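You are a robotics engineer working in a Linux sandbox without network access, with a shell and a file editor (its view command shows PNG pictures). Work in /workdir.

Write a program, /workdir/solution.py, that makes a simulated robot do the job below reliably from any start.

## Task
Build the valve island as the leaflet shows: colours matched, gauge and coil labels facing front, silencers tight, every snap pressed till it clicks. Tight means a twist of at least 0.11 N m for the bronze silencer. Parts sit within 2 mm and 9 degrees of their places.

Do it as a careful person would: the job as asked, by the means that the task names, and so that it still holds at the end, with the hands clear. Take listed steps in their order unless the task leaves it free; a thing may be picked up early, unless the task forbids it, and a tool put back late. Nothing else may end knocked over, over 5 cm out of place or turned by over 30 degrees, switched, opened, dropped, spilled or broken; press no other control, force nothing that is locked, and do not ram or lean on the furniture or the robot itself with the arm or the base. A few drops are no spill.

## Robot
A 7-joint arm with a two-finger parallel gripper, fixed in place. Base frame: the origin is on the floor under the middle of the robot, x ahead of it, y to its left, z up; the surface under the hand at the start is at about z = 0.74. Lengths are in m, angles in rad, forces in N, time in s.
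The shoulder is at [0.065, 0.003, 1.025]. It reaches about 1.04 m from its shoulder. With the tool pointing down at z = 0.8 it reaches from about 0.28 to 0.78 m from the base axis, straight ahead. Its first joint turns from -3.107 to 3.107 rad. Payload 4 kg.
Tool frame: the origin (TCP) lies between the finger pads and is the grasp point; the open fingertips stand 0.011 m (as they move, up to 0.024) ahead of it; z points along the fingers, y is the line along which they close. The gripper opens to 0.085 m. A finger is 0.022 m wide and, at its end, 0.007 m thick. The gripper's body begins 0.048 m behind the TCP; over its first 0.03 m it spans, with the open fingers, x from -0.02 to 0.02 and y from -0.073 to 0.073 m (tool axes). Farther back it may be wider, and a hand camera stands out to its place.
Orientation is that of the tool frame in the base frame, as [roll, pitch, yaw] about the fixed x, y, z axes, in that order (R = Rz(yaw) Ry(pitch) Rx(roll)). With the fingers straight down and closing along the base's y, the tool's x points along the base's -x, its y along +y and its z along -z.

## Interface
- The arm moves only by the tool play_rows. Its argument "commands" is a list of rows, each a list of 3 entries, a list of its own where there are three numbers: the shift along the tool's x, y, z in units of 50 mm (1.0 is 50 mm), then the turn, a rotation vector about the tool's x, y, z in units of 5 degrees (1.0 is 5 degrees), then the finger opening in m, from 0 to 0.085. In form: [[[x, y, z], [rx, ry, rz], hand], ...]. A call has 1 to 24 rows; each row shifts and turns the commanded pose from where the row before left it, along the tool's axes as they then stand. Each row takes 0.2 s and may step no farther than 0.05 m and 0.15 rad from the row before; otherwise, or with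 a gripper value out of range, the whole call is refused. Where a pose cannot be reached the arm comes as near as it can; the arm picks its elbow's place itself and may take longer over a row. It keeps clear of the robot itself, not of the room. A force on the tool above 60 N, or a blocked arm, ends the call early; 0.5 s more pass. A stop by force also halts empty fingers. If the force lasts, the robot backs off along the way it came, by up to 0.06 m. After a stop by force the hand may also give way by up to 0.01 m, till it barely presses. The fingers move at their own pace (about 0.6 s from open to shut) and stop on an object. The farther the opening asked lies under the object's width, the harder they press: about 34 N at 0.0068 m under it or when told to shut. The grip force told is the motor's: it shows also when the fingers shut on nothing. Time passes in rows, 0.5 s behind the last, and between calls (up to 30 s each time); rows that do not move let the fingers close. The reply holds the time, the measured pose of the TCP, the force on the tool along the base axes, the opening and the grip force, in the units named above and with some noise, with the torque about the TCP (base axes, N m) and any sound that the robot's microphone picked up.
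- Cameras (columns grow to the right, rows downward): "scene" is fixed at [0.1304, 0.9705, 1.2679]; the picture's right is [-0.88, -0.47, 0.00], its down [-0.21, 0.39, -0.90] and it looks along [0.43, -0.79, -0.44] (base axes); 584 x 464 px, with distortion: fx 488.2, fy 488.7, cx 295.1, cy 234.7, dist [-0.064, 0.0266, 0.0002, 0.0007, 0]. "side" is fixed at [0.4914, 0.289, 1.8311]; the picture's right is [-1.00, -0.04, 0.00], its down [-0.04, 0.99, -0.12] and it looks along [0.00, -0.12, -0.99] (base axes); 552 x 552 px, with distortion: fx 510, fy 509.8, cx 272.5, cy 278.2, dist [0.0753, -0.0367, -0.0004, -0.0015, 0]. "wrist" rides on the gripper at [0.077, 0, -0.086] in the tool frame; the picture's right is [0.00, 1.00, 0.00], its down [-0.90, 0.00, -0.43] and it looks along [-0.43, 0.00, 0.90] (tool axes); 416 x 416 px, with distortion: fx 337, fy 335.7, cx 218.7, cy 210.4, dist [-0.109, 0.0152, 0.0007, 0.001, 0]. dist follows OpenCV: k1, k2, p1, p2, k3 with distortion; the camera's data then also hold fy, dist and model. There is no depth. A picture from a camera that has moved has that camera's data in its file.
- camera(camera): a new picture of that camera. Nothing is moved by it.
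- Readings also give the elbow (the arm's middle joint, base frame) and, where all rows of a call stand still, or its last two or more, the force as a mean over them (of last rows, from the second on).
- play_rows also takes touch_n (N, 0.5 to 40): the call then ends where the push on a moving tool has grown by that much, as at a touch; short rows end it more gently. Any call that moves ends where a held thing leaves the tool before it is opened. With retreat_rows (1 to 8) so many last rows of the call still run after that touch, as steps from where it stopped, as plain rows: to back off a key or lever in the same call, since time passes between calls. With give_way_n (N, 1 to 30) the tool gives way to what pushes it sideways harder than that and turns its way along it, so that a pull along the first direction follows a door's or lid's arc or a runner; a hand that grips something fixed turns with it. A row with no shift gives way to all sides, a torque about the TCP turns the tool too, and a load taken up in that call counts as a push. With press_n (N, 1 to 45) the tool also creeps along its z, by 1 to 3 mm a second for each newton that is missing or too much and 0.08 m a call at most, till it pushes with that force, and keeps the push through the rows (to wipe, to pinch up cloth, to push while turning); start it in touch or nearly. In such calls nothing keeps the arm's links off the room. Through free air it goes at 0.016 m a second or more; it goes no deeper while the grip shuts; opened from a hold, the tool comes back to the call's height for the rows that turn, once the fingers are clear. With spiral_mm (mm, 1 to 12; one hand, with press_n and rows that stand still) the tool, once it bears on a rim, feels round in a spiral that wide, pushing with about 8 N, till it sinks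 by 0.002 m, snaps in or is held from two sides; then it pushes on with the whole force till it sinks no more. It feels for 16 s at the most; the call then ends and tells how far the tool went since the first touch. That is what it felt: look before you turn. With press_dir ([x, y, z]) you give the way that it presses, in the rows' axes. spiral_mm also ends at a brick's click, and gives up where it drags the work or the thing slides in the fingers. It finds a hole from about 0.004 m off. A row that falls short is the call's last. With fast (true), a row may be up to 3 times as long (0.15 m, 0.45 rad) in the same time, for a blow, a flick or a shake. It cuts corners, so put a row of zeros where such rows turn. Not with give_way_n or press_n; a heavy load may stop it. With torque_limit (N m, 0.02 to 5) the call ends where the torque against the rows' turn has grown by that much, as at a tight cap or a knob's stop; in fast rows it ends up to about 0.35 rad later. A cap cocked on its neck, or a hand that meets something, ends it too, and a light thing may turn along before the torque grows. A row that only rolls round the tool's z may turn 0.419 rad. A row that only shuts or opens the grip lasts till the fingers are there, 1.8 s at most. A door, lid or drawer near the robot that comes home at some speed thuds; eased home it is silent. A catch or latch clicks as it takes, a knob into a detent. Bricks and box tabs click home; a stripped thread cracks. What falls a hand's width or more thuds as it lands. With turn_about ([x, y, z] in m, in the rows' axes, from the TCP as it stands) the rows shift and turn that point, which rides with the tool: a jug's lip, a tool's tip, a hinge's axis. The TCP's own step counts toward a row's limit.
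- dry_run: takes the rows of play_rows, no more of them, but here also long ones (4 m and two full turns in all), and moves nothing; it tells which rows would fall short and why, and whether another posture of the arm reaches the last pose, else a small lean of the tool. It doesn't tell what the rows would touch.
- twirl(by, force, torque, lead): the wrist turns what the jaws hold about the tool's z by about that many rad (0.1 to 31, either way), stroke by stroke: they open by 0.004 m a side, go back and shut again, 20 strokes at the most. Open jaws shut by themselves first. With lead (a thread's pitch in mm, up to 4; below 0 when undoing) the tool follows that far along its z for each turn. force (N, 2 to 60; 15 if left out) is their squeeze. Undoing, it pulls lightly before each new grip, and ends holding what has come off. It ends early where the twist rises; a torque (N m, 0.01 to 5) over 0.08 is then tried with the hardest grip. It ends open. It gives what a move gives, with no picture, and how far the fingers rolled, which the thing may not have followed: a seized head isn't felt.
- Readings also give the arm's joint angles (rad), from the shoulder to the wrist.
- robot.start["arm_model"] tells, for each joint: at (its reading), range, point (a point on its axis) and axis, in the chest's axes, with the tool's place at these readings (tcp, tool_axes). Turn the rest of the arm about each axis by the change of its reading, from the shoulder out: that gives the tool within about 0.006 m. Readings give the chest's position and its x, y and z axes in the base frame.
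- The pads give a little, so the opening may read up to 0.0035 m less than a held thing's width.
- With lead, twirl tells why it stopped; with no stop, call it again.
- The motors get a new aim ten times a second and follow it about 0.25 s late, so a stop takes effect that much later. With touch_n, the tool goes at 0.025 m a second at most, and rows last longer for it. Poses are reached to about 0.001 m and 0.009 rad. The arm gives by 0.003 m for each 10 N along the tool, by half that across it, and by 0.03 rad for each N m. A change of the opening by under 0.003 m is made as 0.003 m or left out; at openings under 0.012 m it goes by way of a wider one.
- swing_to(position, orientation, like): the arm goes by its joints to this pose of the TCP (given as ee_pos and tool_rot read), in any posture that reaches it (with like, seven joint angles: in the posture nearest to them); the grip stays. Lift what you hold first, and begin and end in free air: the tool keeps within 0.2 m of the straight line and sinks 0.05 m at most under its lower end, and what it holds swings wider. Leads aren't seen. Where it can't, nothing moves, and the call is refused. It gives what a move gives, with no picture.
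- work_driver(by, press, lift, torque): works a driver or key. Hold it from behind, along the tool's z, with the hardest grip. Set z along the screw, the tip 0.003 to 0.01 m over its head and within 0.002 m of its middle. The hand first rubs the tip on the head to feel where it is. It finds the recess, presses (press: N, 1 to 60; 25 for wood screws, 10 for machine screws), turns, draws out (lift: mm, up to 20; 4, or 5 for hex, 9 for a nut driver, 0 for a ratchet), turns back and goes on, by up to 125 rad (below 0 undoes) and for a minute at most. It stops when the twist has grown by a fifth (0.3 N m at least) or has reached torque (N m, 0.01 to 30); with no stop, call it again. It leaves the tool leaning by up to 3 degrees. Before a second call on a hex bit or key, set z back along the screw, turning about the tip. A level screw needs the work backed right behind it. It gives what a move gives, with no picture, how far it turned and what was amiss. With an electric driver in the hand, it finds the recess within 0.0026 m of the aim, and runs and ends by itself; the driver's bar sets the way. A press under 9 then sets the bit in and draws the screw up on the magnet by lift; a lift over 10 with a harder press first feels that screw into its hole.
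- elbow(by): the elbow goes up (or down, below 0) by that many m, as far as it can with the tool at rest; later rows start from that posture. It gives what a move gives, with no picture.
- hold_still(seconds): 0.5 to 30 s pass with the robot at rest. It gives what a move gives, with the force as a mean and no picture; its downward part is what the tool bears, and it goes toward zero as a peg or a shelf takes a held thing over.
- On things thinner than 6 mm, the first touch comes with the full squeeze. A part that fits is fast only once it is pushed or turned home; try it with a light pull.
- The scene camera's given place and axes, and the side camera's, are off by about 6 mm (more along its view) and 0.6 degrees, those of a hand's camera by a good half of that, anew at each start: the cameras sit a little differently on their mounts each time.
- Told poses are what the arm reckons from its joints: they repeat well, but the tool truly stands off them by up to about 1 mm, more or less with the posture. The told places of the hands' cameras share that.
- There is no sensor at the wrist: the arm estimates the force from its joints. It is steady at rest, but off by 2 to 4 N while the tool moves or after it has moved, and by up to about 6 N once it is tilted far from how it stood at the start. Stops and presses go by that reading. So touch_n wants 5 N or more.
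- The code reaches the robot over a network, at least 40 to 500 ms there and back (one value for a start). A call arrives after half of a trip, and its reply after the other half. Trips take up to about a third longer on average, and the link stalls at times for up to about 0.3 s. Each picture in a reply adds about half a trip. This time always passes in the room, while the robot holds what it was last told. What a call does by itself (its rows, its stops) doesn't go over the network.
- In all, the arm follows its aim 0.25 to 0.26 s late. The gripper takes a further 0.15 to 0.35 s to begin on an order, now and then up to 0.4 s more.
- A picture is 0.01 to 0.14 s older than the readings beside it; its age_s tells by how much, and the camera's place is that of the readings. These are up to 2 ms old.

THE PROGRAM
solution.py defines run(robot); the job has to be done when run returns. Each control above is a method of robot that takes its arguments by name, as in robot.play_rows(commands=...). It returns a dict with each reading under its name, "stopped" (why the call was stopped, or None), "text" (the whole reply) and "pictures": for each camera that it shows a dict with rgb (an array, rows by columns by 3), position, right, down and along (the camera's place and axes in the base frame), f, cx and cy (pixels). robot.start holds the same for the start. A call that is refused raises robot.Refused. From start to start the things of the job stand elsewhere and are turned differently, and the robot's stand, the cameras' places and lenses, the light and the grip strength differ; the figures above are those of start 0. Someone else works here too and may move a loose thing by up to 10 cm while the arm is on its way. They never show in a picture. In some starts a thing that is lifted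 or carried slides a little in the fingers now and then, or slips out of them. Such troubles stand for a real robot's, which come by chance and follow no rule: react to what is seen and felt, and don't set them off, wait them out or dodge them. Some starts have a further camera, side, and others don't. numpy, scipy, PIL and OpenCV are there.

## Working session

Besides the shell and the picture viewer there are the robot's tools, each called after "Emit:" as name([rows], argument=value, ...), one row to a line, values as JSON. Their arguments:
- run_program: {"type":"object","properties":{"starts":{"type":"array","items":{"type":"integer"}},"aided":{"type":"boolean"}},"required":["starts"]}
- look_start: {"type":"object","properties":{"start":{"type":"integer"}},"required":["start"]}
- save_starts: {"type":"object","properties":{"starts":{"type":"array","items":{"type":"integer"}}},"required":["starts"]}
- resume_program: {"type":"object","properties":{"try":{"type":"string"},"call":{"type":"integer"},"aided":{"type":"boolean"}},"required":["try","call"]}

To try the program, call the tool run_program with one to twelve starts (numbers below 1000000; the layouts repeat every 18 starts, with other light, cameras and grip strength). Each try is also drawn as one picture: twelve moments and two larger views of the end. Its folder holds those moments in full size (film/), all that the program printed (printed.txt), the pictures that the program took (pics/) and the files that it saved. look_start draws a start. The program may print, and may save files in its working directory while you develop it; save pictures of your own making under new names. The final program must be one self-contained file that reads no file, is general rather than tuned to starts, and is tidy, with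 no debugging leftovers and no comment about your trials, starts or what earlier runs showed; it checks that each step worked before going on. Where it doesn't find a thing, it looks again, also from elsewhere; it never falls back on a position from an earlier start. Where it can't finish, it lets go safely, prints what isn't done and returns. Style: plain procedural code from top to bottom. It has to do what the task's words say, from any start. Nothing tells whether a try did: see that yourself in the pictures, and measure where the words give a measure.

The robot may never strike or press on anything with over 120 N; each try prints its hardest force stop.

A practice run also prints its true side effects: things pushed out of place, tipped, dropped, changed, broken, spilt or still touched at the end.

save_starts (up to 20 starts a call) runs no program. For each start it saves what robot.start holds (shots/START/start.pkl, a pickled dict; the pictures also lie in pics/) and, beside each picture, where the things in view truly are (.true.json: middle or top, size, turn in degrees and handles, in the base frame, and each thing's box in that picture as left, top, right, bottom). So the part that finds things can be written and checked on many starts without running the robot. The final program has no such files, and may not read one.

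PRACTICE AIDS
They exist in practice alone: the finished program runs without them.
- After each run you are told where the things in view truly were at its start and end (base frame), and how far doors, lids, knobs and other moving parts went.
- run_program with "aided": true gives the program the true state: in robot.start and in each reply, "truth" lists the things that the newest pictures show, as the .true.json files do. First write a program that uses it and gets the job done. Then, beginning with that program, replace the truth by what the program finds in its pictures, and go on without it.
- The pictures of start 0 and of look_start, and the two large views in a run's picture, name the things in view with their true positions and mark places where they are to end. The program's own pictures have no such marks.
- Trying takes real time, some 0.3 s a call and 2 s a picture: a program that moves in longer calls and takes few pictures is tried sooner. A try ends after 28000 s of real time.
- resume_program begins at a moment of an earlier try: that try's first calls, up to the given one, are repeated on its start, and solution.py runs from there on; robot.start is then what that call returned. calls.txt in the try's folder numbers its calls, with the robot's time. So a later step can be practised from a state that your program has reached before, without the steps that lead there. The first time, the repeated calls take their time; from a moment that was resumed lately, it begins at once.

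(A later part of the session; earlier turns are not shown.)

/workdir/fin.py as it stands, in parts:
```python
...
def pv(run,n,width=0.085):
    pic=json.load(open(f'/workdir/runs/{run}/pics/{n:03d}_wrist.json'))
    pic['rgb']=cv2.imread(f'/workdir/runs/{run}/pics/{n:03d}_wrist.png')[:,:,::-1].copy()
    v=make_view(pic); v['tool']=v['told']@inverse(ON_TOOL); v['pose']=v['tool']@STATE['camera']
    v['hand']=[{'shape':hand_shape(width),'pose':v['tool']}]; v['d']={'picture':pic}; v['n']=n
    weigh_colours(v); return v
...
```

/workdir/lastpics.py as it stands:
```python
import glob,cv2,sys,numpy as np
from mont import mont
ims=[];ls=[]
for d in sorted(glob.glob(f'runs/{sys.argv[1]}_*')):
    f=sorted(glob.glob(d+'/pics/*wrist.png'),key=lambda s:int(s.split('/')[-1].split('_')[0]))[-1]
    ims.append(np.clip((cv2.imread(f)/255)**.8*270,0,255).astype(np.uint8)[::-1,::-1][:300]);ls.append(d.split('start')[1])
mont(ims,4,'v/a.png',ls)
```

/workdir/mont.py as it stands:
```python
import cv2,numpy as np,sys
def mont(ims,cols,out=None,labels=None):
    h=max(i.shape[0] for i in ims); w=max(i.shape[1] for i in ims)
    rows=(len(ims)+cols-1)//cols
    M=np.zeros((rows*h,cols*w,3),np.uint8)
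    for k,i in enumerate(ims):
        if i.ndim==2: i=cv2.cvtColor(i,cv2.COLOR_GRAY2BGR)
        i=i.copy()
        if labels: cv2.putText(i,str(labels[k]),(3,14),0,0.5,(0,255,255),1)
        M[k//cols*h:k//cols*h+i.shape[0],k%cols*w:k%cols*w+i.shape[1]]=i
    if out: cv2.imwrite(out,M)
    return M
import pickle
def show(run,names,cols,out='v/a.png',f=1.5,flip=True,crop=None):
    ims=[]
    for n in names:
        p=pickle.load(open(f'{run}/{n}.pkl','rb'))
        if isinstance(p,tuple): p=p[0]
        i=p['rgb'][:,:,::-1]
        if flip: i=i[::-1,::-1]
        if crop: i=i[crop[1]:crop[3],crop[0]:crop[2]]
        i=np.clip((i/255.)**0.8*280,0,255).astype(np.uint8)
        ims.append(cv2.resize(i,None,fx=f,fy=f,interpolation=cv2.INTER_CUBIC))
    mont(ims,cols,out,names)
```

View /workdir/v/a.png

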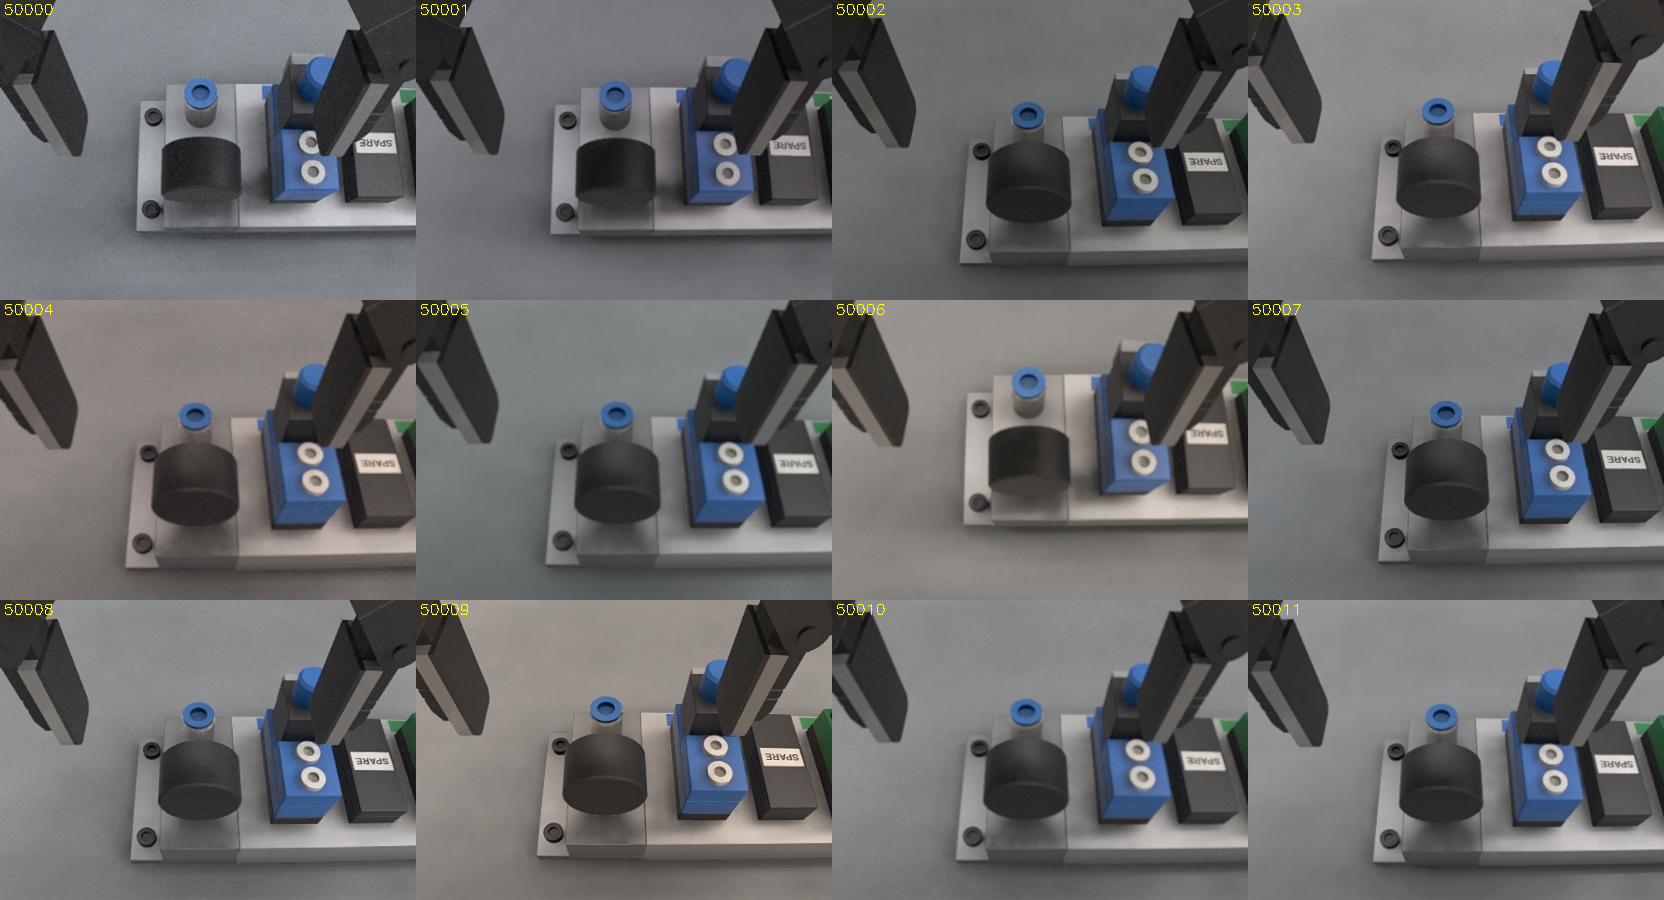

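Emit:
run_program(starts=[50012,50013,50014,50015,50016,50017,123457,365241,481516,602214,777001,890123])

```text
start 50012: the program ran to its end; ended at 1082 s after 529 calls; force stops 0; side effects: none; picture: runs/032_start50012/film.png
truly, at the start (base frame, m): black solenoid coil middle [0.5, 0.546, 0.754], turned -49.0 degrees; black solenoid coil middle [0.472, 0.435, 0.754], turned -55.0 degrees; black solenoid coil middle [0.495, 0.024, 0.754], turned -70.0 degrees; black solenoid coil middle [0.412, 0.022, 0.754], turned -100.0 degrees; red clamp valve middle [0.648, 0.567, 0.769], turned -99.0 degrees; red coil cap middle [0.46, 0.358, 0.747], turned 9.0 degrees; yellow clamp valve middle [0.599, 0.482, 0.769], turned -110.0 degrees; yellow coil cap middle [0.417, 0.214, 0.747], turned -92.0 degrees; green clamp valve middle [0.691, 0.15, 0.769], turned -53.0 degrees; green coil cap middle [0.378, 0.173, 0.747], turned 90.0 degrees; blue clamp valve middle [0.588, 0.013, 0.769], turned -80.0 degrees; blue coil cap middle [0.378, 0.092, 0.747], turned -92.0 degrees; black blanking plate middle [0.724, -0.115, 0.748], turned -174.0 degrees; bronze silencer middle [0.715, 0.48, 0.78], turned -90.0 degrees; bronze silencer middle [0.715, 0.42, 0.78], turned -90.0 degrees; pressure gauge middle [0.715, 0.02, 0.781], turned -90.0 degrees
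truly, at the end (base frame, m): black solenoid coil middle [0.567, 0.296, 0.808], turned -90.0 degrees; black solenoid coil middle [0.566, 0.342, 0.808], turned -90.0 degrees; black solenoid coil middle [0.566, 0.25, 0.808], turned -90.0 degrees; black solenoid coil middle [0.566, 0.158, 0.808], turned -90.0 degrees; red clamp valve middle [0.585, 0.342, 0.8], turned -90.0 degrees; red coil cap middle [0.571, 0.342, 0.829], turned -2.0 degrees; yellow clamp valve middle [0.585, 0.296, 0.8], turned -90.0 degrees; yellow coil cap middle [0.571, 0.296, 0.829], turned -92.0 degrees; green clamp valve middle [0.585, 0.25, 0.8], turned -90.0 degrees; green coil cap middle [0.571, 0.25, 0.829], turned 91.0 degrees; blue clamp valve middle [0.585, 0.158, 0.8], turned -90.0 degrees; blue coil cap middle [0.571, 0.158, 0.829], turned -92.0 degrees; black blanking plate middle [0.585, 0.204, 0.779], turned -90.0 degrees; bronze silencer middle [0.563, 0.396, 0.787], turned -145.0 degrees; bronze silencer middle [0.609, 0.396, 0.787], turned -90.0 degrees; pressure gauge middle [0.607, 0.104, 0.787], turned -90.0 degrees
The valve island is built.

start 50013: the program ran to its end; ended at 1061 s after 518 calls; force stops 0; side effects: none; picture: runs/032_start50013/film.png
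truly, at the start (base frame, m): black solenoid coil middle [0.417, 0.407, 0.754], turned -114.0 degrees; black solenoid coil middle [0.488, 0.326, 0.754], turned -96.0 degrees; black solenoid coil middle [0.541, -0.088, 0.754], turned -88.0 degrees; black solenoid coil middle [0.483, -0.15, 0.754], turned -76.0 degrees; red clamp valve middle [0.59, 0.438, 0.769], turned -84.0 degrees; red coil cap middle [0.748, 0.209, 0.747], turned -34.0 degrees; yellow clamp valve middle [0.588, 0.386, 0.769], turned -80.0 degrees; yellow coil cap middle [0.35, 0.32, 0.747], turned 32.0 degrees; green clamp valve middle [0.617, -0.085, 0.769], turned -101.0 degrees; green coil cap middle [0.662, 0.286, 0.747], turned 120.0 degrees; blue clamp valve middle [0.592, -0.197, 0.769], turned -107.0 degrees; blue coil cap middle [0.46, 0.146, 0.747], turned -71.0 degrees; black blanking plate middle [0.338, -0.01, 0.748], turned -163.0 degrees; bronze silencer middle [0.715, 0.38, 0.78], turned -90.0 degrees; bronze silencer middle [0.715, 0.32, 0.78], turned -90.0 degrees; pressure gauge middle [0.715, -0.08, 0.781], turned -90.0 degrees
truly, at the end (base frame, m): black solenoid coil middle [0.566, 0.196, 0.808], turned -90.0 degrees; black solenoid coil middle [0.566, 0.242, 0.808], turned -90.0 degrees; black solenoid coil middle [0.566, 0.15, 0.808], turned -90.0 degrees; black solenoid coil middle [0.566, 0.058, 0.808], turned -90.0 degrees; red clamp valve middle [0.585, 0.242, 0.8], turned -90.0 degrees; red coil cap middle [0.571, 0.242, 0.829], turned -23.0 degrees; yellow clamp valve middle [0.585, 0.196, 0.8], turned -90.0 degrees; yellow coil cap middle [0.571, 0.196, 0.829], turned 2.0 degrees; green clamp valve middle [0.585, 0.15, 0.8], turned -90.0 degrees; green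 coil cap middle [0.571, 0.15, 0.829], turned 106.0 degrees; blue clamp valve middle [0.585, 0.058, 0.8], turned -90.0 degrees; blue coil cap middle [0.571, 0.058, 0.829], turned -86.0 degrees; black blanking plate middle [0.585, 0.104, 0.779], turned -90.0 degrees; bronze silencer middle [0.563, 0.296, 0.787], turned -60.0 degrees; bronze silencer middle [0.609, 0.296, 0.787], turned -91.0 degrees; pressure gauge middle [0.607, 0.004, 0.787], turned -90.0 degrees
The valve island is built.

start 50014: the program ran to its end; ended at 1496 s after 725 calls; force stops 0; side effects: none; picture: runs/032_start50014/film.png
truly, at the start (base frame, m): black solenoid coil middle [0.495, 0.391, 0.754], turned -93.0 degrees; black solenoid coil middle [0.391, 0.315, 0.754], turned -117.0 degrees; black solenoid coil middle [0.539, -0.016, 0.754], turned -98.0 degrees; black solenoid coil middle [0.618, -0.148, 0.754], turned -88.0 degrees; red clamp valve middle [0.66, 0.532, 0.769], turned -77.0 degrees; red coil cap middle [0.444, 0.42, 0.747], turned 0.0 degrees; yellow clamp valve middle [0.618, 0.422, 0.754], turned 119.0 degrees; yellow coil cap middle [0.419, 0.031, 0.747], turned -48.0 degrees; green clamp valve middle [0.619, -0.024, 0.769], turned -92.0 degrees; green coil cap middle [0.385, 0.263, 0.747], turned 70.0 degrees; blue clamp valve middle [0.702, -0.123, 0.769], turned -69.0 degrees; blue coil cap middle [0.379, 0.076, 0.747], turned -1.0 degrees; black blanking plate middle [0.501, -0.158, 0.748], turned -177.0 degrees; bronze silencer middle [0.715, 0.43, 0.78], turned -90.0 degrees; bronze silencer middle [0.715, 0.37, 0.78], turned -90.0 degrees; pressure gauge middle [0.715, -0.03, 0.781], turned -90.0 degrees
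truly, at the end (base frame, m): black solenoid coil middle [0.566, 0.292, 0.808], turned -90.0 degrees; black solenoid coil middle [0.566, 0.2, 0.808], turned -90.0 degrees; black solenoid coil middle [0.566, 0.108, 0.808], turned -90.0 degrees; black solenoid coil middle [0.566, 0.246, 0.808], turned -90.0 degrees; red clamp valve middle [0.585, 0.292, 0.8], turned -90.0 degrees; red coil cap middle [0.571, 0.292, 0.829], turned -12.0 degrees; yellow clamp valve middle [0.585, 0.246, 0.8], turned -90.0 degrees; yellow coil cap middle [0.571, 0.246, 0.829], turned -34.0 degrees; green clamp valve middle [0.585, 0.2, 0.8], turned -91.0 degrees; green coil cap middle [0.571, 0.2, 0.829], turned 36.0 degrees; blue clamp valve middle [0.585, 0.108, 0.8], turned -90.0 degrees; blue coil cap middle [0.571, 0.108, 0.829], turned 0.0 degrees; black blanking plate middle [0.585, 0.154, 0.779], turned -90.0 degrees; bronze silencer middle [0.563, 0.346, 0.787], turned -55.0 degrees; bronze silencer middle [0.609, 0.346, 0.787], turned -86.0 degrees; pressure gauge middle [0.607, 0.054, 0.787], turned -90.0 degrees
Yellow valve: it slipped out of the fingers.
Green valve: it slipped out of the fingers.
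Coil on the red valve: it slipped out of the fingers.
Coil on the yellow valve: it slipped out of the fingers.
Coil on the yellow valve: it slipped out of the fingers.
Coil on the yellow valve: the fingers did not shut on it.
The valve island is built.

start 50015: the program ran to its end; ended at 1051 s after 552 calls; force stops 0; side effects: none; picture: runs/032_start50015/film.png
truly, at the start (base frame, m): black solenoid coil middle [0.511, 0.552, 0.754], turned -110.0 degrees; black solenoid coil middle [0.41, 0.417, 0.754], turned -102.0 degrees; black solenoid coil middle [0.54, -0.022, 0.754], turned -109.0 degrees; black solenoid coil middle [0.539, -0.146, 0.754], turned -99.0 degrees; red clamp valve middle [0.616, 0.505, 0.769], turned -91.0 degrees; red coil cap middle [0.482, 0.438, 0.747], turned 153.0 degrees; yellow clamp valve middle [0.622, 0.415, 0.769], turned -115.0 degrees; yellow coil cap middle [0.67, 0.139, 0.747], turned 98.0 degrees; green clamp valve middle [0.634, -0.036, 0.769], turned -71.0 degrees; green coil cap middle [0.49, -0.094, 0.747], turned -41.0 degrees; blue clamp valve middle [0.636, -0.124, 0.754], turned 33.0 degrees; blue coil cap middle [0.378, 0.124, 0.747], turned 96.0 degrees; black blanking plate middle [0.759, -0.199, 0.748], turned 113.0 degrees; bronze silencer middle [0.715, 0.43, 0.78], turned -90.0 degrees; bronze silencer middle [0.715, 0.37, 0.78], turned -90.0 degrees; pressure gauge middle [0.715, -0.03, 0.781], turned -90.0 degrees
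truly, at the end (base frame, m): black solenoid coil middle [0.566, 0.108, 0.808], turned -90.0 degrees; black solenoid coil middle [0.567, 0.292, 0.808], turned -90.0 degrees; black solenoid coil middle [0.566, 0.246, 0.808], turned -90.0 degrees; black solenoid coil middle [0.566, 0.2, 0.808], turned -90.0 degrees; red clamp valve middle [0.585, 0.292, 0.8], turned -90.0 degrees; red coil cap middle [0.571, 0.292, 0.829], turned 137.0 degrees; yellow clamp valve middle [0.585, 0.246, 0.8], turned -90.0 degrees; yellow coil cap middle [0.571, 0.246, 0.829], turned 115.0 degrees; green clamp valve middle [0.585, 0.2, 0.8], turned -90.0 degrees; green coil cap middle [0.571, 0.2, 0.829], turned -9.0 degrees; blue clamp valve middle [0.585, 0.108, 0.8], turned -90.0 degrees; blue coil cap middle [0.571, 0.108, 0.829], turned 94.0 degrees; black blanking plate middle [0.585, 0.154, 0.779], turned -90.0 degrees; bronze silencer middle [0.563, 0.346, 0.787], turned -66.0 degrees; bronze silencer middle [0.609, 0.346, 0.787], turned -83.0 degrees; pressure gauge middle [0.607, 0.054, 0.787], turned -90.0 degrees
The valve island is built.

start 50016: the program ran to its end; ended at 1214 s after 574 calls; force stops 0; side effects: none; picture: runs/032_start50016/film.png
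truly, at the start (base frame, m): black solenoid coil middle [0.476, 0.412, 0.754], turned -81.0 degrees; black solenoid coil middle [0.533, 0.442, 0.754], turned -75.0 degrees; black solenoid coil middle [0.442, -0.011, 0.754], turned -60.0 degrees; black solenoid coil middle [0.581, -0.081, 0.754], turned -64.0 degrees; red clamp valve middle [0.724, 0.516, 0.754], turned -145.0 degrees; red coil cap middle [0.485, 0.094, 0.747], turned -31.0 degrees; yellow clamp valve middle [0.646, 0.432, 0.769], turned -85.0 degrees; yellow coil cap middle [0.623, 0.486, 0.747], turned -53.0 degrees; green clamp valve middle [0.675, -0.041, 0.769], turned -90.0 degrees; green coil cap middle [0.45, 0.251, 0.747], turned -154.0 degrees; blue clamp valve middle [0.698, -0.136, 0.754], turned -156.0 degrees; blue coil cap middle [0.516, 0.247, 0.747], turned 54.0 degrees; black blanking plate middle [0.411, 0.177, 0.748], turned 141.0 degrees; bronze silencer middle [0.765, 0.43, 0.78], turned -90.0 degrees; bronze silencer middle [0.765, 0.37, 0.78], turned -90.0 degrees; pressure gauge middle [0.765, -0.03, 0.781], turned -90.0 degrees
truly, at the end (base frame, m): black solenoid coil middle [0.616, 0.246, 0.808], turned -90.0 degrees; black solenoid coil middle [0.616, 0.291, 0.808], turned -90.0 degrees; black solenoid coil middle [0.616, 0.2, 0.808], turned -90.0 degrees; black solenoid coil middle [0.616, 0.108, 0.808], turned -90.0 degrees; red clamp valve middle [0.635, 0.292, 0.8], turned -90.0 degrees; red coil cap middle [0.621, 0.292, 0.829], turned -20.0 degrees; yellow clamp valve middle [0.635, 0.246, 0.8], turned -90.0 degrees; yellow coil cap middle [0.621, 0.246, 0.829], turned -52.0 degrees; green clamp valve middle [0.635, 0.2, 0.8], turned -90.0 degrees; green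 coil cap middle [0.621, 0.2, 0.829], turned -168.0 degrees; blue clamp valve middle [0.635, 0.108, 0.8], turned -90.0 degrees; blue coil cap middle [0.621, 0.108, 0.829], turned 39.0 degrees; black blanking plate middle [0.635, 0.154, 0.779], turned -90.0 degrees; bronze silencer middle [0.613, 0.346, 0.787], turned -116.0 degrees; bronze silencer middle [0.659, 0.346, 0.787], turned -73.0 degrees; pressure gauge middle [0.657, 0.054, 0.787], turned -90.0 degrees
Blue valve: it slipped out of the fingers.
The valve island is built.

start 50017: the program ran to its end; ended at 1189 s after 552 calls; force stops 0; side effects: none; picture: runs/032_start50017/film.png
truly, at the start (base frame, m): black solenoid coil middle [0.578, 0.43, 0.754], turned -91.0 degrees; black solenoid coil middle [0.417, 0.333, 0.754], turned -113.0 degrees; black solenoid coil middle [0.445, -0.129, 0.754], turned -69.0 degrees; black solenoid coil middle [0.509, -0.246, 0.754], turned -116.0 degrees; red clamp valve middle [0.665, 0.44, 0.769], turned -68.0 degrees; red coil cap middle [0.473, 0.009, 0.747], turned 36.0 degrees; yellow clamp valve middle [0.632, 0.323, 0.769], turned -110.0 degrees; yellow coil cap middle [0.396, 0.148, 0.747], turned 165.0 degrees; green clamp valve middle [0.617, -0.138, 0.769], turned -68.0 degrees; green coil cap middle [0.47, -0.037, 0.747], turned -41.0 degrees; blue clamp valve middle [0.714, -0.232, 0.769], turned -92.0 degrees; blue coil cap middle [0.368, 0.224, 0.747], turned 52.0 degrees; black blanking plate middle [0.706, 0.144, 0.748], turned 19.0 degrees; bronze silencer middle [0.715, 0.33, 0.78], turned -90.0 degrees; bronze silencer middle [0.715, 0.27, 0.78], turned -90.0 degrees; pressure gauge middle [0.715, -0.13, 0.781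], turned -90.0 degrees
truly, at the end (base frame, m): black solenoid coil middle [0.566, 0.145, 0.808], turned -89.0 degrees; black solenoid coil middle [0.566, 0.192, 0.808], turned -90.0 degrees; black solenoid coil middle [0.566, 0.008, 0.808], turned -89.0 degrees; black solenoid coil middle [0.566, 0.099, 0.808], turned -90.0 degrees; red clamp valve middle [0.585, 0.192, 0.8], turned -90.0 degrees; red coil cap middle [0.571, 0.192, 0.829], turned 52.0 degrees; yellow clamp valve middle [0.585, 0.146, 0.8], turned -90.0 degrees; yellow coil cap middle [0.571, 0.146, 0.829], turned 150.0 degrees; green clamp valve middle [0.585, 0.1, 0.8], turned -90.0 degrees; green coil cap middle [0.571, 0.1, 0.829], turned -27.0 degrees; blue clamp valve middle [0.585, 0.008, 0.8], turned -90.0 degrees; blue coil cap middle [0.571, 0.008, 0.829], turned 22.0 degrees; black blanking plate middle [0.585, 0.054, 0.779], turned -90.0 degrees; bronze silencer middle [0.563, 0.246, 0.787], turned -62.0 degrees; bronze silencer middle [0.609, 0.246, 0.787], turned -76.0 degrees; pressure gauge middle [0.607, -0.046, 0.787], turned -90.0 degrees
Coil on the green valve: the fingers did not shut on it.
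The valve island is built.

start 123457: the program ran to its end; ended at 1100 s after 558 calls; force stops 0; side effects: none; picture: runs/032_start123457/film.png
truly, at the start (base frame, m): black solenoid coil middle [0.578, 0.43, 0.754], turned -91.0 degrees; black solenoid coil middle [0.417, 0.333, 0.754], turned -113.0 degrees; black solenoid coil middle [0.445, -0.129, 0.754], turned -69.0 degrees; black solenoid coil middle [0.509, -0.246, 0.754], turned -116.0 degrees; red clamp valve middle [0.665, 0.44, 0.769], turned -68.0 degrees; red coil cap middle [0.473, 0.009, 0.747], turned 36.0 degrees; yellow clamp valve middle [0.632, 0.323, 0.769], turned -109.0 degrees; yellow coil cap middle [0.396, 0.148, 0.747], turned 165.0 degrees; green clamp valve middle [0.617, -0.138, 0.769], turned -68.0 degrees; green coil cap middle [0.47, -0.037, 0.747], turned -41.0 degrees; blue clamp valve middle [0.714, -0.232, 0.769], turned -92.0 degrees; blue coil cap middle [0.368, 0.224, 0.747], turned 52.0 degrees; black blanking plate middle [0.706, 0.144, 0.748], turned 19.0 degrees; bronze silencer middle [0.715, 0.33, 0.78], turned -90.0 degrees; bronze silencer middle [0.715, 0.27, 0.78], turned -90.0 degrees; pressure gauge middle [0.715, -0.13, 0.781], turned -90.0 degrees
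truly, at the end (base frame, m): black solenoid coil middle [0.566, 0.146, 0.808], turned -90.0 degrees; black solenoid coil middle [0.566, 0.192, 0.808], turned -90.0 degrees; black solenoid coil middle [0.566, 0.1, 0.808], turned -90.0 degrees; black solenoid coil middle [0.566, 0.008, 0.808], turned -90.0 degrees; red clamp valve middle [0.585, 0.192, 0.8], turned -90.0 degrees; red coil cap middle [0.571, 0.192, 0.829], turned 52.0 degrees; yellow clamp valve middle [0.585, 0.146, 0.8], turned -90.0 degrees; yellow coil cap middle [0.571, 0.146, 0.829], turned 151.0 degrees; green clamp valve middle [0.585, 0.1, 0.8], turned -90.0 degrees; green coil cap middle [0.571, 0.1, 0.829], turned -25.0 degrees; blue clamp valve middle [0.585, 0.008, 0.8], turned -90.0 degrees; blue coil cap middle [0.571, 0.008, 0.829], turned 23.0 degrees; black blanking plate middle [0.585, 0.054, 0.779], turned -90.0 degrees; bronze silencer middle [0.563, 0.246, 0.787], turned -51.0 degrees; bronze silencer middle [0.609, 0.246, 0.787], turned -77.0 degrees; pressure gauge middle [0.607, -0.046, 0.787], turned -90.0 degrees
Blanking plate: the fingers did not shut on it.
The valve island is built.

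start 365241: the program ran to its end; ended at 1173 s after 513 calls; force stops 0; side effects: none; picture: runs/032_start365241/film.png
truly, at the start (base frame, m): black solenoid coil middle [0.439, 0.508, 0.754], turned -87.0 degrees; black solenoid coil middle [0.39, 0.408, 0.754], turned -108.0 degrees; black solenoid coil middle [0.424, 0.026, 0.754], turned -110.0 degrees; black solenoid coil middle [0.516, -0.096, 0.754], turned -82.0 degrees; red clamp valve middle [0.582, 0.591, 0.769], turned -94.0 degrees; red coil cap middle [0.418, -0.045, 0.747], turned -148.0 degrees; yellow clamp valve middle [0.623, 0.479, 0.769], turned -105.0 degrees; yellow coil cap middle [0.498, 0.16, 0.747], turned 48.0 degrees; green clamp valve middle [0.621, 0.002, 0.769], turned -95.0 degrees; green coil cap middle [0.709, -0.099, 0.747], turned 46.0 degrees; blue clamp valve middle [0.607, -0.092, 0.769], turned -80.0 degrees; blue coil cap middle [0.686, 0.187, 0.747], turned -155.0 degrees; black blanking plate middle [0.511, -0.163, 0.748], turned 21.0 degrees; bronze silencer middle [0.715, 0.48, 0.78], turned -90.0 degrees; bronze silencer middle [0.715, 0.42, 0.78], turned -90.0 degrees; pressure gauge middle [0.715, 0.02, 0.781], turned -90.0 degrees
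truly, at the end (base frame, m): black solenoid coil middle [0.567, 0.296, 0.808], turned -90.0 degrees; black solenoid coil middle [0.566, 0.342, 0.808], turned -90.0 degrees; black solenoid coil middle [0.566, 0.25, 0.808], turned -90.0 degrees; black solenoid coil middle [0.566, 0.158, 0.808], turned -90.0 degrees; red clamp valve middle [0.585, 0.342, 0.8], turned -90.0 degrees; red coil cap middle [0.571, 0.342, 0.829], turned -120.0 degrees; yellow clamp valve middle [0.585, 0.296, 0.8], turned -90.0 degrees; yellow coil cap middle [0.571, 0.296, 0.829], turned 61.0 degrees; green clamp valve middle [0.585, 0.25, 0.8], turned -91.0 degrees; green coil cap middle [0.571, 0.25, 0.829], turned 93.0 degrees; blue clamp valve middle [0.585, 0.158, 0.8], turned -90.0 degrees; blue coil cap middle [0.571, 0.158, 0.829], turned -153.0 degrees; black blanking plate middle [0.585, 0.204, 0.779], turned -90.0 degrees; bronze silencer middle [0.563, 0.396, 0.787], turned -130.0 degrees; bronze silencer middle [0.609, 0.396, 0.787], turned -86.0 degrees; pressure gauge middle [0.607, 0.104, 0.787], turned -91.0 degrees
The valve island is built.

start 481516: the program ran to its end; ended at 1362 s after 646 calls; force stops 0; side effects: none; picture: runs/032_start481516/film.png
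truly, at the start (base frame, m): black solenoid coil middle [0.451, 0.523, 0.754], turned 2.0 degrees; black solenoid coil middle [0.382, 0.35, 0.754], turned -121.0 degrees; black solenoid coil middle [0.409, -0.005, 0.754], turned -99.0 degrees; black solenoid coil middle [0.531, -0.057, 0.754], turned -122.0 degrees; red clamp valve middle [0.72, 0.527, 0.769], turned -85.0 degrees; red coil cap middle [0.409, 0.476, 0.747], turned 143.0 degrees; yellow clamp valve middle [0.6, 0.439, 0.769], turned -96.0 degrees; yellow coil cap middle [0.642, 0.578, 0.747], turned 101.0 degrees; green clamp valve middle [0.612, -0.027, 0.754], turned 101.0 degrees; green coil cap middle [0.488, 0.191, 0.747], turned -129.0 degrees; blue clamp valve middle [0.613, -0.129, 0.754], turned 7.0 degrees; blue coil cap middle [0.398, 0.301, 0.747], turned -119.0 degrees; black blanking plate middle [0.3, -0.053, 0.748], turned -131.0 degrees; bronze silencer middle [0.715, 0.43, 0.78], turned -90.0 degrees; bronze silencer middle [0.715, 0.37, 0.78], turned -90.0 degrees; pressure gauge middle [0.715, -0.03, 0.781], turned -90.0 degrees
truly, at the end (base frame, m): black solenoid coil middle [0.567, 0.108, 0.809], turned -90.0 degrees; black solenoid coil middle [0.567, 0.292, 0.808], turned -90.0 degrees; black solenoid coil middle [0.566, 0.246, 0.808], turned -90.0 degrees; black solenoid coil middle [0.566, 0.2, 0.808], turned -90.0 degrees; red clamp valve middle [0.585, 0.292, 0.8], turned -90.0 degrees; red coil cap middle [0.571, 0.292, 0.829], turned 126.0 degrees; yellow clamp valve middle [0.585, 0.246, 0.8], turned -90.0 degrees; yellow coil cap middle [0.571, 0.246, 0.829], turned 145.0 degrees; green clamp valve middle [0.585, 0.2, 0.8], turned -90.0 degrees; green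 coil cap middle [0.571, 0.2, 0.829], turned -142.0 degrees; blue clamp valve middle [0.585, 0.108, 0.801], turned -90.0 degrees; blue coil cap middle [0.571, 0.108, 0.83], turned -150.0 degrees; black blanking plate middle [0.585, 0.154, 0.779], turned -90.0 degrees; bronze silencer middle [0.563, 0.346, 0.787], turned -55.0 degrees; bronze silencer middle [0.609, 0.346, 0.787], turned -89.0 degrees; pressure gauge middle [0.607, 0.054, 0.787], turned -90.0 degrees
Blue valve: it slipped out of the fingers.
Yellow cap: it slipped out of the fingers.
Yellow cap: it had shifted in the fingers.
The valve island is built.

start 602214: the program ran to its end; ended at 1264 s after 582 calls; force stops 0; side effects: none; picture: runs/032_start602214/film.png
truly, at the start (base frame, m): black solenoid coil middle [0.4, 0.46, 0.754], turned -81.0 degrees; black solenoid coil middle [0.406, 0.323, 0.754], turned -87.0 degrees; black solenoid coil middle [0.48, -0.061, 0.754], turned -65.0 degrees; black solenoid coil middle [0.53, -0.206, 0.754], turned -94.0 degrees; red clamp valve middle [0.644, 0.487, 0.754], turned -88.0 degrees; red coil cap middle [0.717, 0.228, 0.747], turned -49.0 degrees; yellow clamp valve middle [0.604, 0.391, 0.769], turned -75.0 degrees; yellow coil cap middle [0.487, 0.26, 0.747], turned -123.0 degrees; green clamp valve middle [0.636, -0.084, 0.754], turned 142.0 degrees; green coil cap middle [0.72, -0.187, 0.747], turned 165.0 degrees; blue clamp valve middle [0.631, -0.16, 0.769], turned -102.0 degrees; blue coil cap middle [0.418, 0.051, 0.747], turned 101.0 degrees; black blanking plate middle [0.698, 0.07, 0.748], turned -87.0 degrees; bronze silencer middle [0.715, 0.38, 0.78], turned -90.0 degrees; bronze silencer middle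 [0.715, 0.32, 0.78], turned -90.0 degrees; pressure gauge middle [0.715, -0.08, 0.781], turned -90.0 degrees
truly, at the end (base frame, m): black solenoid coil middle [0.566, 0.15, 0.808], turned -90.0 degrees; black solenoid coil middle [0.566, 0.242, 0.808], turned -90.0 degrees; black solenoid coil middle [0.566, 0.196, 0.808], turned -90.0 degrees; black solenoid coil middle [0.566, 0.058, 0.808], turned -90.0 degrees; red clamp valve middle [0.585, 0.242, 0.8], turned -90.0 degrees; red coil cap middle [0.571, 0.242, 0.829], turned -30.0 degrees; yellow clamp valve middle [0.585, 0.196, 0.8], turned -90.0 degrees; yellow coil cap middle [0.571, 0.196, 0.829], turned -139.0 degrees; green clamp valve middle [0.585, 0.15, 0.8], turned -89.0 degrees; green coil cap middle [0.571, 0.15, 0.829], turned -163.0 degrees; blue clamp valve middle [0.585, 0.058, 0.8], turned -90.0 degrees; blue coil cap middle [0.571, 0.058, 0.829], turned 86.0 degrees; black blanking plate middle [0.585, 0.104, 0.779], turned -90.0 degrees; bronze silencer middle [0.563, 0.296, 0.787], turned -63.0 degrees; bronze silencer middle [0.609, 0.296, 0.787], turned -83.0 degrees; pressure gauge middle [0.607, 0.004, 0.787], turned -90.0 degrees
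The valve island is built.

start 777001: the program ran to its end; ended at 1016 s after 528 calls; force stops 0; side effects: none; picture: runs/032_start777001/film.png
truly, at the start (base frame, m): black solenoid coil middle [0.578, 0.43, 0.754], turned -91.0 degrees; black solenoid coil middle [0.417, 0.333, 0.754], turned -113.0 degrees; black solenoid coil middle [0.445, -0.129, 0.754], turned -69.0 degrees; black solenoid coil middle [0.509, -0.246, 0.754], turned -116.0 degrees; red clamp valve middle [0.665, 0.44, 0.769], turned -68.0 degrees; red coil cap middle [0.473, 0.009, 0.747], turned 36.0 degrees; yellow clamp valve middle [0.632, 0.323, 0.769], turned -110.0 degrees; yellow coil cap middle [0.396, 0.148, 0.747], turned 165.0 degrees; green clamp valve middle [0.617, -0.138, 0.769], turned -68.0 degrees; green coil cap middle [0.47, -0.037, 0.747], turned -41.0 degrees; blue clamp valve middle [0.714, -0.232, 0.769], turned -92.0 degrees; blue coil cap middle [0.368, 0.224, 0.747], turned 52.0 degrees; black blanking plate middle [0.706, 0.144, 0.748], turned 19.0 degrees; bronze silencer middle [0.715, 0.33, 0.78], turned -90.0 degrees; bronze silencer middle [0.715, 0.27, 0.78], turned -90.0 degrees; pressure gauge middle [0.715, -0.13, 0.781], turned -90.0 degrees
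truly, at the end (base frame, m): black solenoid coil middle [0.566, 0.146, 0.808], turned -90.0 degrees; black solenoid coil middle [0.566, 0.192, 0.808], turned -90.0 degrees; black solenoid coil middle [0.566, 0.1, 0.808], turned -90.0 degrees; black solenoid coil middle [0.566, 0.008, 0.808], turned -90.0 degrees; red clamp valve middle [0.585, 0.192, 0.8], turned -90.0 degrees; red coil cap middle [0.571, 0.192, 0.829], turned 52.0 degrees; yellow clamp valve middle [0.585, 0.146, 0.8], turned -90.0 degrees; yellow coil cap middle [0.571, 0.146, 0.829], turned 151.0 degrees; green clamp valve middle [0.585, 0.1, 0.8], turned -90.0 degrees; green coil cap middle [0.571, 0.1, 0.829], turned -26.0 degrees; blue clamp valve middle [0.585, 0.008, 0.8], turned -90.0 degrees; blue coil cap middle [0.571, 0.008, 0.829], turned 22.0 degrees; black blanking plate middle [0.585, 0.054, 0.779], turned -90.0 degrees; bronze silencer middle [0.563, 0.246, 0.787], turned -54.0 degrees; bronze silencer middle [0.609, 0.246, 0.787], turned -76.0 degrees; pressure gauge middle [0.607, -0.046, 0.787], turned -90.0 degrees
The valve island is built.

start 890123: the program ran to its end; ended at 1143 s after 579 calls; force stops 0; side effects: none; picture: runs/032_start890123/film.png
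truly, at the start (base frame, m): black solenoid coil middle [0.521, 0.419, 0.754], turned -51.0 degrees; black solenoid coil middle [0.459, 0.21, 0.754], turned -87.0 degrees; black solenoid coil middle [0.397, -0.103, 0.754], turned -125.0 degrees; black solenoid coil middle [0.512, -0.211, 0.754], turned -73.0 degrees; red clamp valve middle [0.638, 0.417, 0.754], turned -40.0 degrees; red coil cap middle [0.494, 0.269, 0.747], turned 160.0 degrees; yellow clamp valve middle [0.62, 0.335, 0.769], turned -91.0 degrees; yellow coil cap middle [0.447, 0.346, 0.747], turned -6.0 degrees; green clamp valve middle [0.616, -0.143, 0.769], turned -115.0 degrees; green coil cap middle [0.665, 0.29, 0.747], turned 98.0 degrees; blue clamp valve middle [0.604, -0.202, 0.769], turned -90.0 degrees; blue coil cap middle [0.707, 0.141, 0.747], turned 99.0 degrees; black blanking plate middle [0.599, -0.39, 0.748], turned 128.0 degrees; bronze silencer middle [0.715, 0.33, 0.78], turned -90.0 degrees; bronze silencer middle [0.715, 0.27, 0.78], turned -90.0 degrees; pressure gauge middle [0.715, -0.13, 0.781], turned -90.0 degrees
truly, at the end (base frame, m): black solenoid coil middle [0.566, 0.146, 0.808], turned -91.0 degrees; black solenoid coil middle [0.566, 0.192, 0.808], turned -90.0 degrees; black solenoid coil middle [0.566, 0.1, 0.808], turned -90.0 degrees; black solenoid coil middle [0.566, 0.008, 0.808], turned -90.0 degrees; red clamp valve middle [0.585, 0.192, 0.8], turned -90.0 degrees; red coil cap middle [0.571, 0.192, 0.829], turned 147.0 degrees; yellow clamp valve middle [0.585, 0.146, 0.8], turned -90.0 degrees; yellow coil cap middle [0.571, 0.146, 0.829], turned -38.0 degrees; green clamp valve middle [0.585, 0.1, 0.8], turned -90.0 degrees; green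 coil cap middle [0.571, 0.1, 0.829], turned 81.0 degrees; blue clamp valve middle [0.585, 0.008, 0.8], turned -90.0 degrees; blue coil cap middle [0.571, 0.008, 0.829], turned 82.0 degrees; black blanking plate middle [0.585, 0.054, 0.779], turned -90.0 degrees; bronze silencer middle [0.563, 0.246, 0.787], turned -55.0 degrees; bronze silencer middle [0.609, 0.246, 0.787], turned -71.0 degrees; pressure gauge middle [0.607, -0.046, 0.787], turned -90.0 degrees
Green valve: it slipped out of the fingers.
Coil on the yellow valve: it slipped out of the fingers.
The valve island is built.
```

```bash
cd /workdir && python lastpics.py 032; sed -n 95,260p runs/032_start481516/calls.txt | awk '{printf "%s:%s:%s ", $1,$2,substr($4,1,4)}'; echo; ls runs/032_start481516/pics | grep wrist.png | sed 's/_wrist.png//' | head -45 | tr '\n' ' '; cat runs/032_start481516/pics/020_wrist.json; grep -rn "0.801\]" runs/*/printed.txt | head
```

```text
95:176.1:play 96:179.8:play 97:181.9:play 98:183.3:play 99:184.6:play 100:188.0:play 101:189.2:hold 102:189.4:came 103:191.0:play 104:192.9:play 105:194.1:play 106:195.2:play 107:196.3:play 108:197.4:play 109:199.4:play 110:201.2:play 111:203.1:play 112:204.4:play 113:206.2:play 114:207.6:play 115:208.9:play 116:210.5:play 117:211.8:hold 118:212.0:came 119:217.1:play 120:218.4:hold 121:218.6:came 122:223.3:play 123:227.0:play 124:228.8:play 125:230.1:play 126:231.4:play 127:237.0:play 128:240.1:play 129:241.4:hold 130:241.6:came 131:242.9:play 132:246.3:play 133:248.5:play 134:250.2:play 135:251.6:play 136:253.3:play 137:254.8:play 138:256.2:play 139:261.7:play 140:262.9:play 141:264.1:hold 142:264.4:came 143:266.3:play 144:270.0:play 145:272.0:play 146:273.3:play 147:274.6:play 148:280.0:play 149:281.2:hold 150:281.5:came 151:283.1:play 152:285.1:play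 153:286.2:play 154:287.3:play 155:288.4:play 156:289.6:play 157:291.6:play 158:293.3:play 159:295.2:play 160:296.5:play 161:298.2:play 162:299.6:play 163:301.0:play 164:302.6:play 165:303.8:hold 166:304.1:came 167:309.6:play 168:310.9:hold 169:311.1:came 170:315.4:play 171:319.2:play 172:320.9:play 173:322.2:play 174:323.0:play 175:324.3:play 176:325.5:play 177:327.2:play 178:328.4:play 179:329.3:play 180:331.0:play 181:332.3:hold 182:332.5:came 183:340.9:play 184:342.2:hold 185:342.4:came 186:346.4:play 187:350.1:play 188:351.8:play 189:353.2:play 190:354.6:play 191:360.1:play 192:364.0:play 193:365.2:hold 194:365.4:came 195:366.8:play 196:370.2:play 197:372.4:play 198:374.2:play 199:375.5:play 200:377.2:play 201:378.8:play 202:380.1:play 203:384.0:play 204:385.3:hold 205:385.5:came 206:387.6:play 207:390.5:play 208:392.3:play 209:393.6:play 210:394.9:play 211:399.1:play 212:400.3:hold 213:400.5:came 214:402.0:play 215:404.0:play 216:405.8:play 217:407.5:play 218:424.4:play 219:425.7:hold 220:425.9:came 221:428.4:play 222:429.7:play 223:431.9:play 224:433.4:play 225:434.3:play 226:435.9:play 227:437.2:hold 228:437.4:came 229:439.7:play 230:440.6:play 231:443.4:play 232:444.7:hold 233:444.9:came 234:447.0:play 235:450.3:play 236:452.1:play 237:453.4:play 238:454.8:play 239:458.1:play 240:459.3:hold 241:459.6:came 242:461.0:play 243:462.1:play 244:465.9:play 245:467.6:play 246:468.9:play 247:470.6:play 248:472.0:play 249:472.9:play 250:474.6:play 251:475.9:hold 252:476.1:came 253:479.4:play 254:480.7:hold 255:480.9:came 256:483.3:play 257:486.5:play 258:488.2:play 259:489.6:play 260:491.0:play 
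000 005 009 013 016 020 024 028 032 035 039 043 047 057 076 080 090 108 112 115 124 142 146 157 171 180 197 201 215 218 229 241 249 257 266 271 280 292 295 303 317 320 329 340 344 {"position": [0.6304, 0.0696, 1.1175], "right": [-0.0017, -1.0, 0.0035], "down": [-0.9913, 0.0012, -0.1317], "along": [0.1317, -0.0036, -0.9913], "f": 337.0, "cx": 218.7, "cy": 210.4, "fy": 335.7, "dist": [-0.109, 0.0152, 0.0007, 0.001, 0], "model": "radial", "age_s": 0.05}
```

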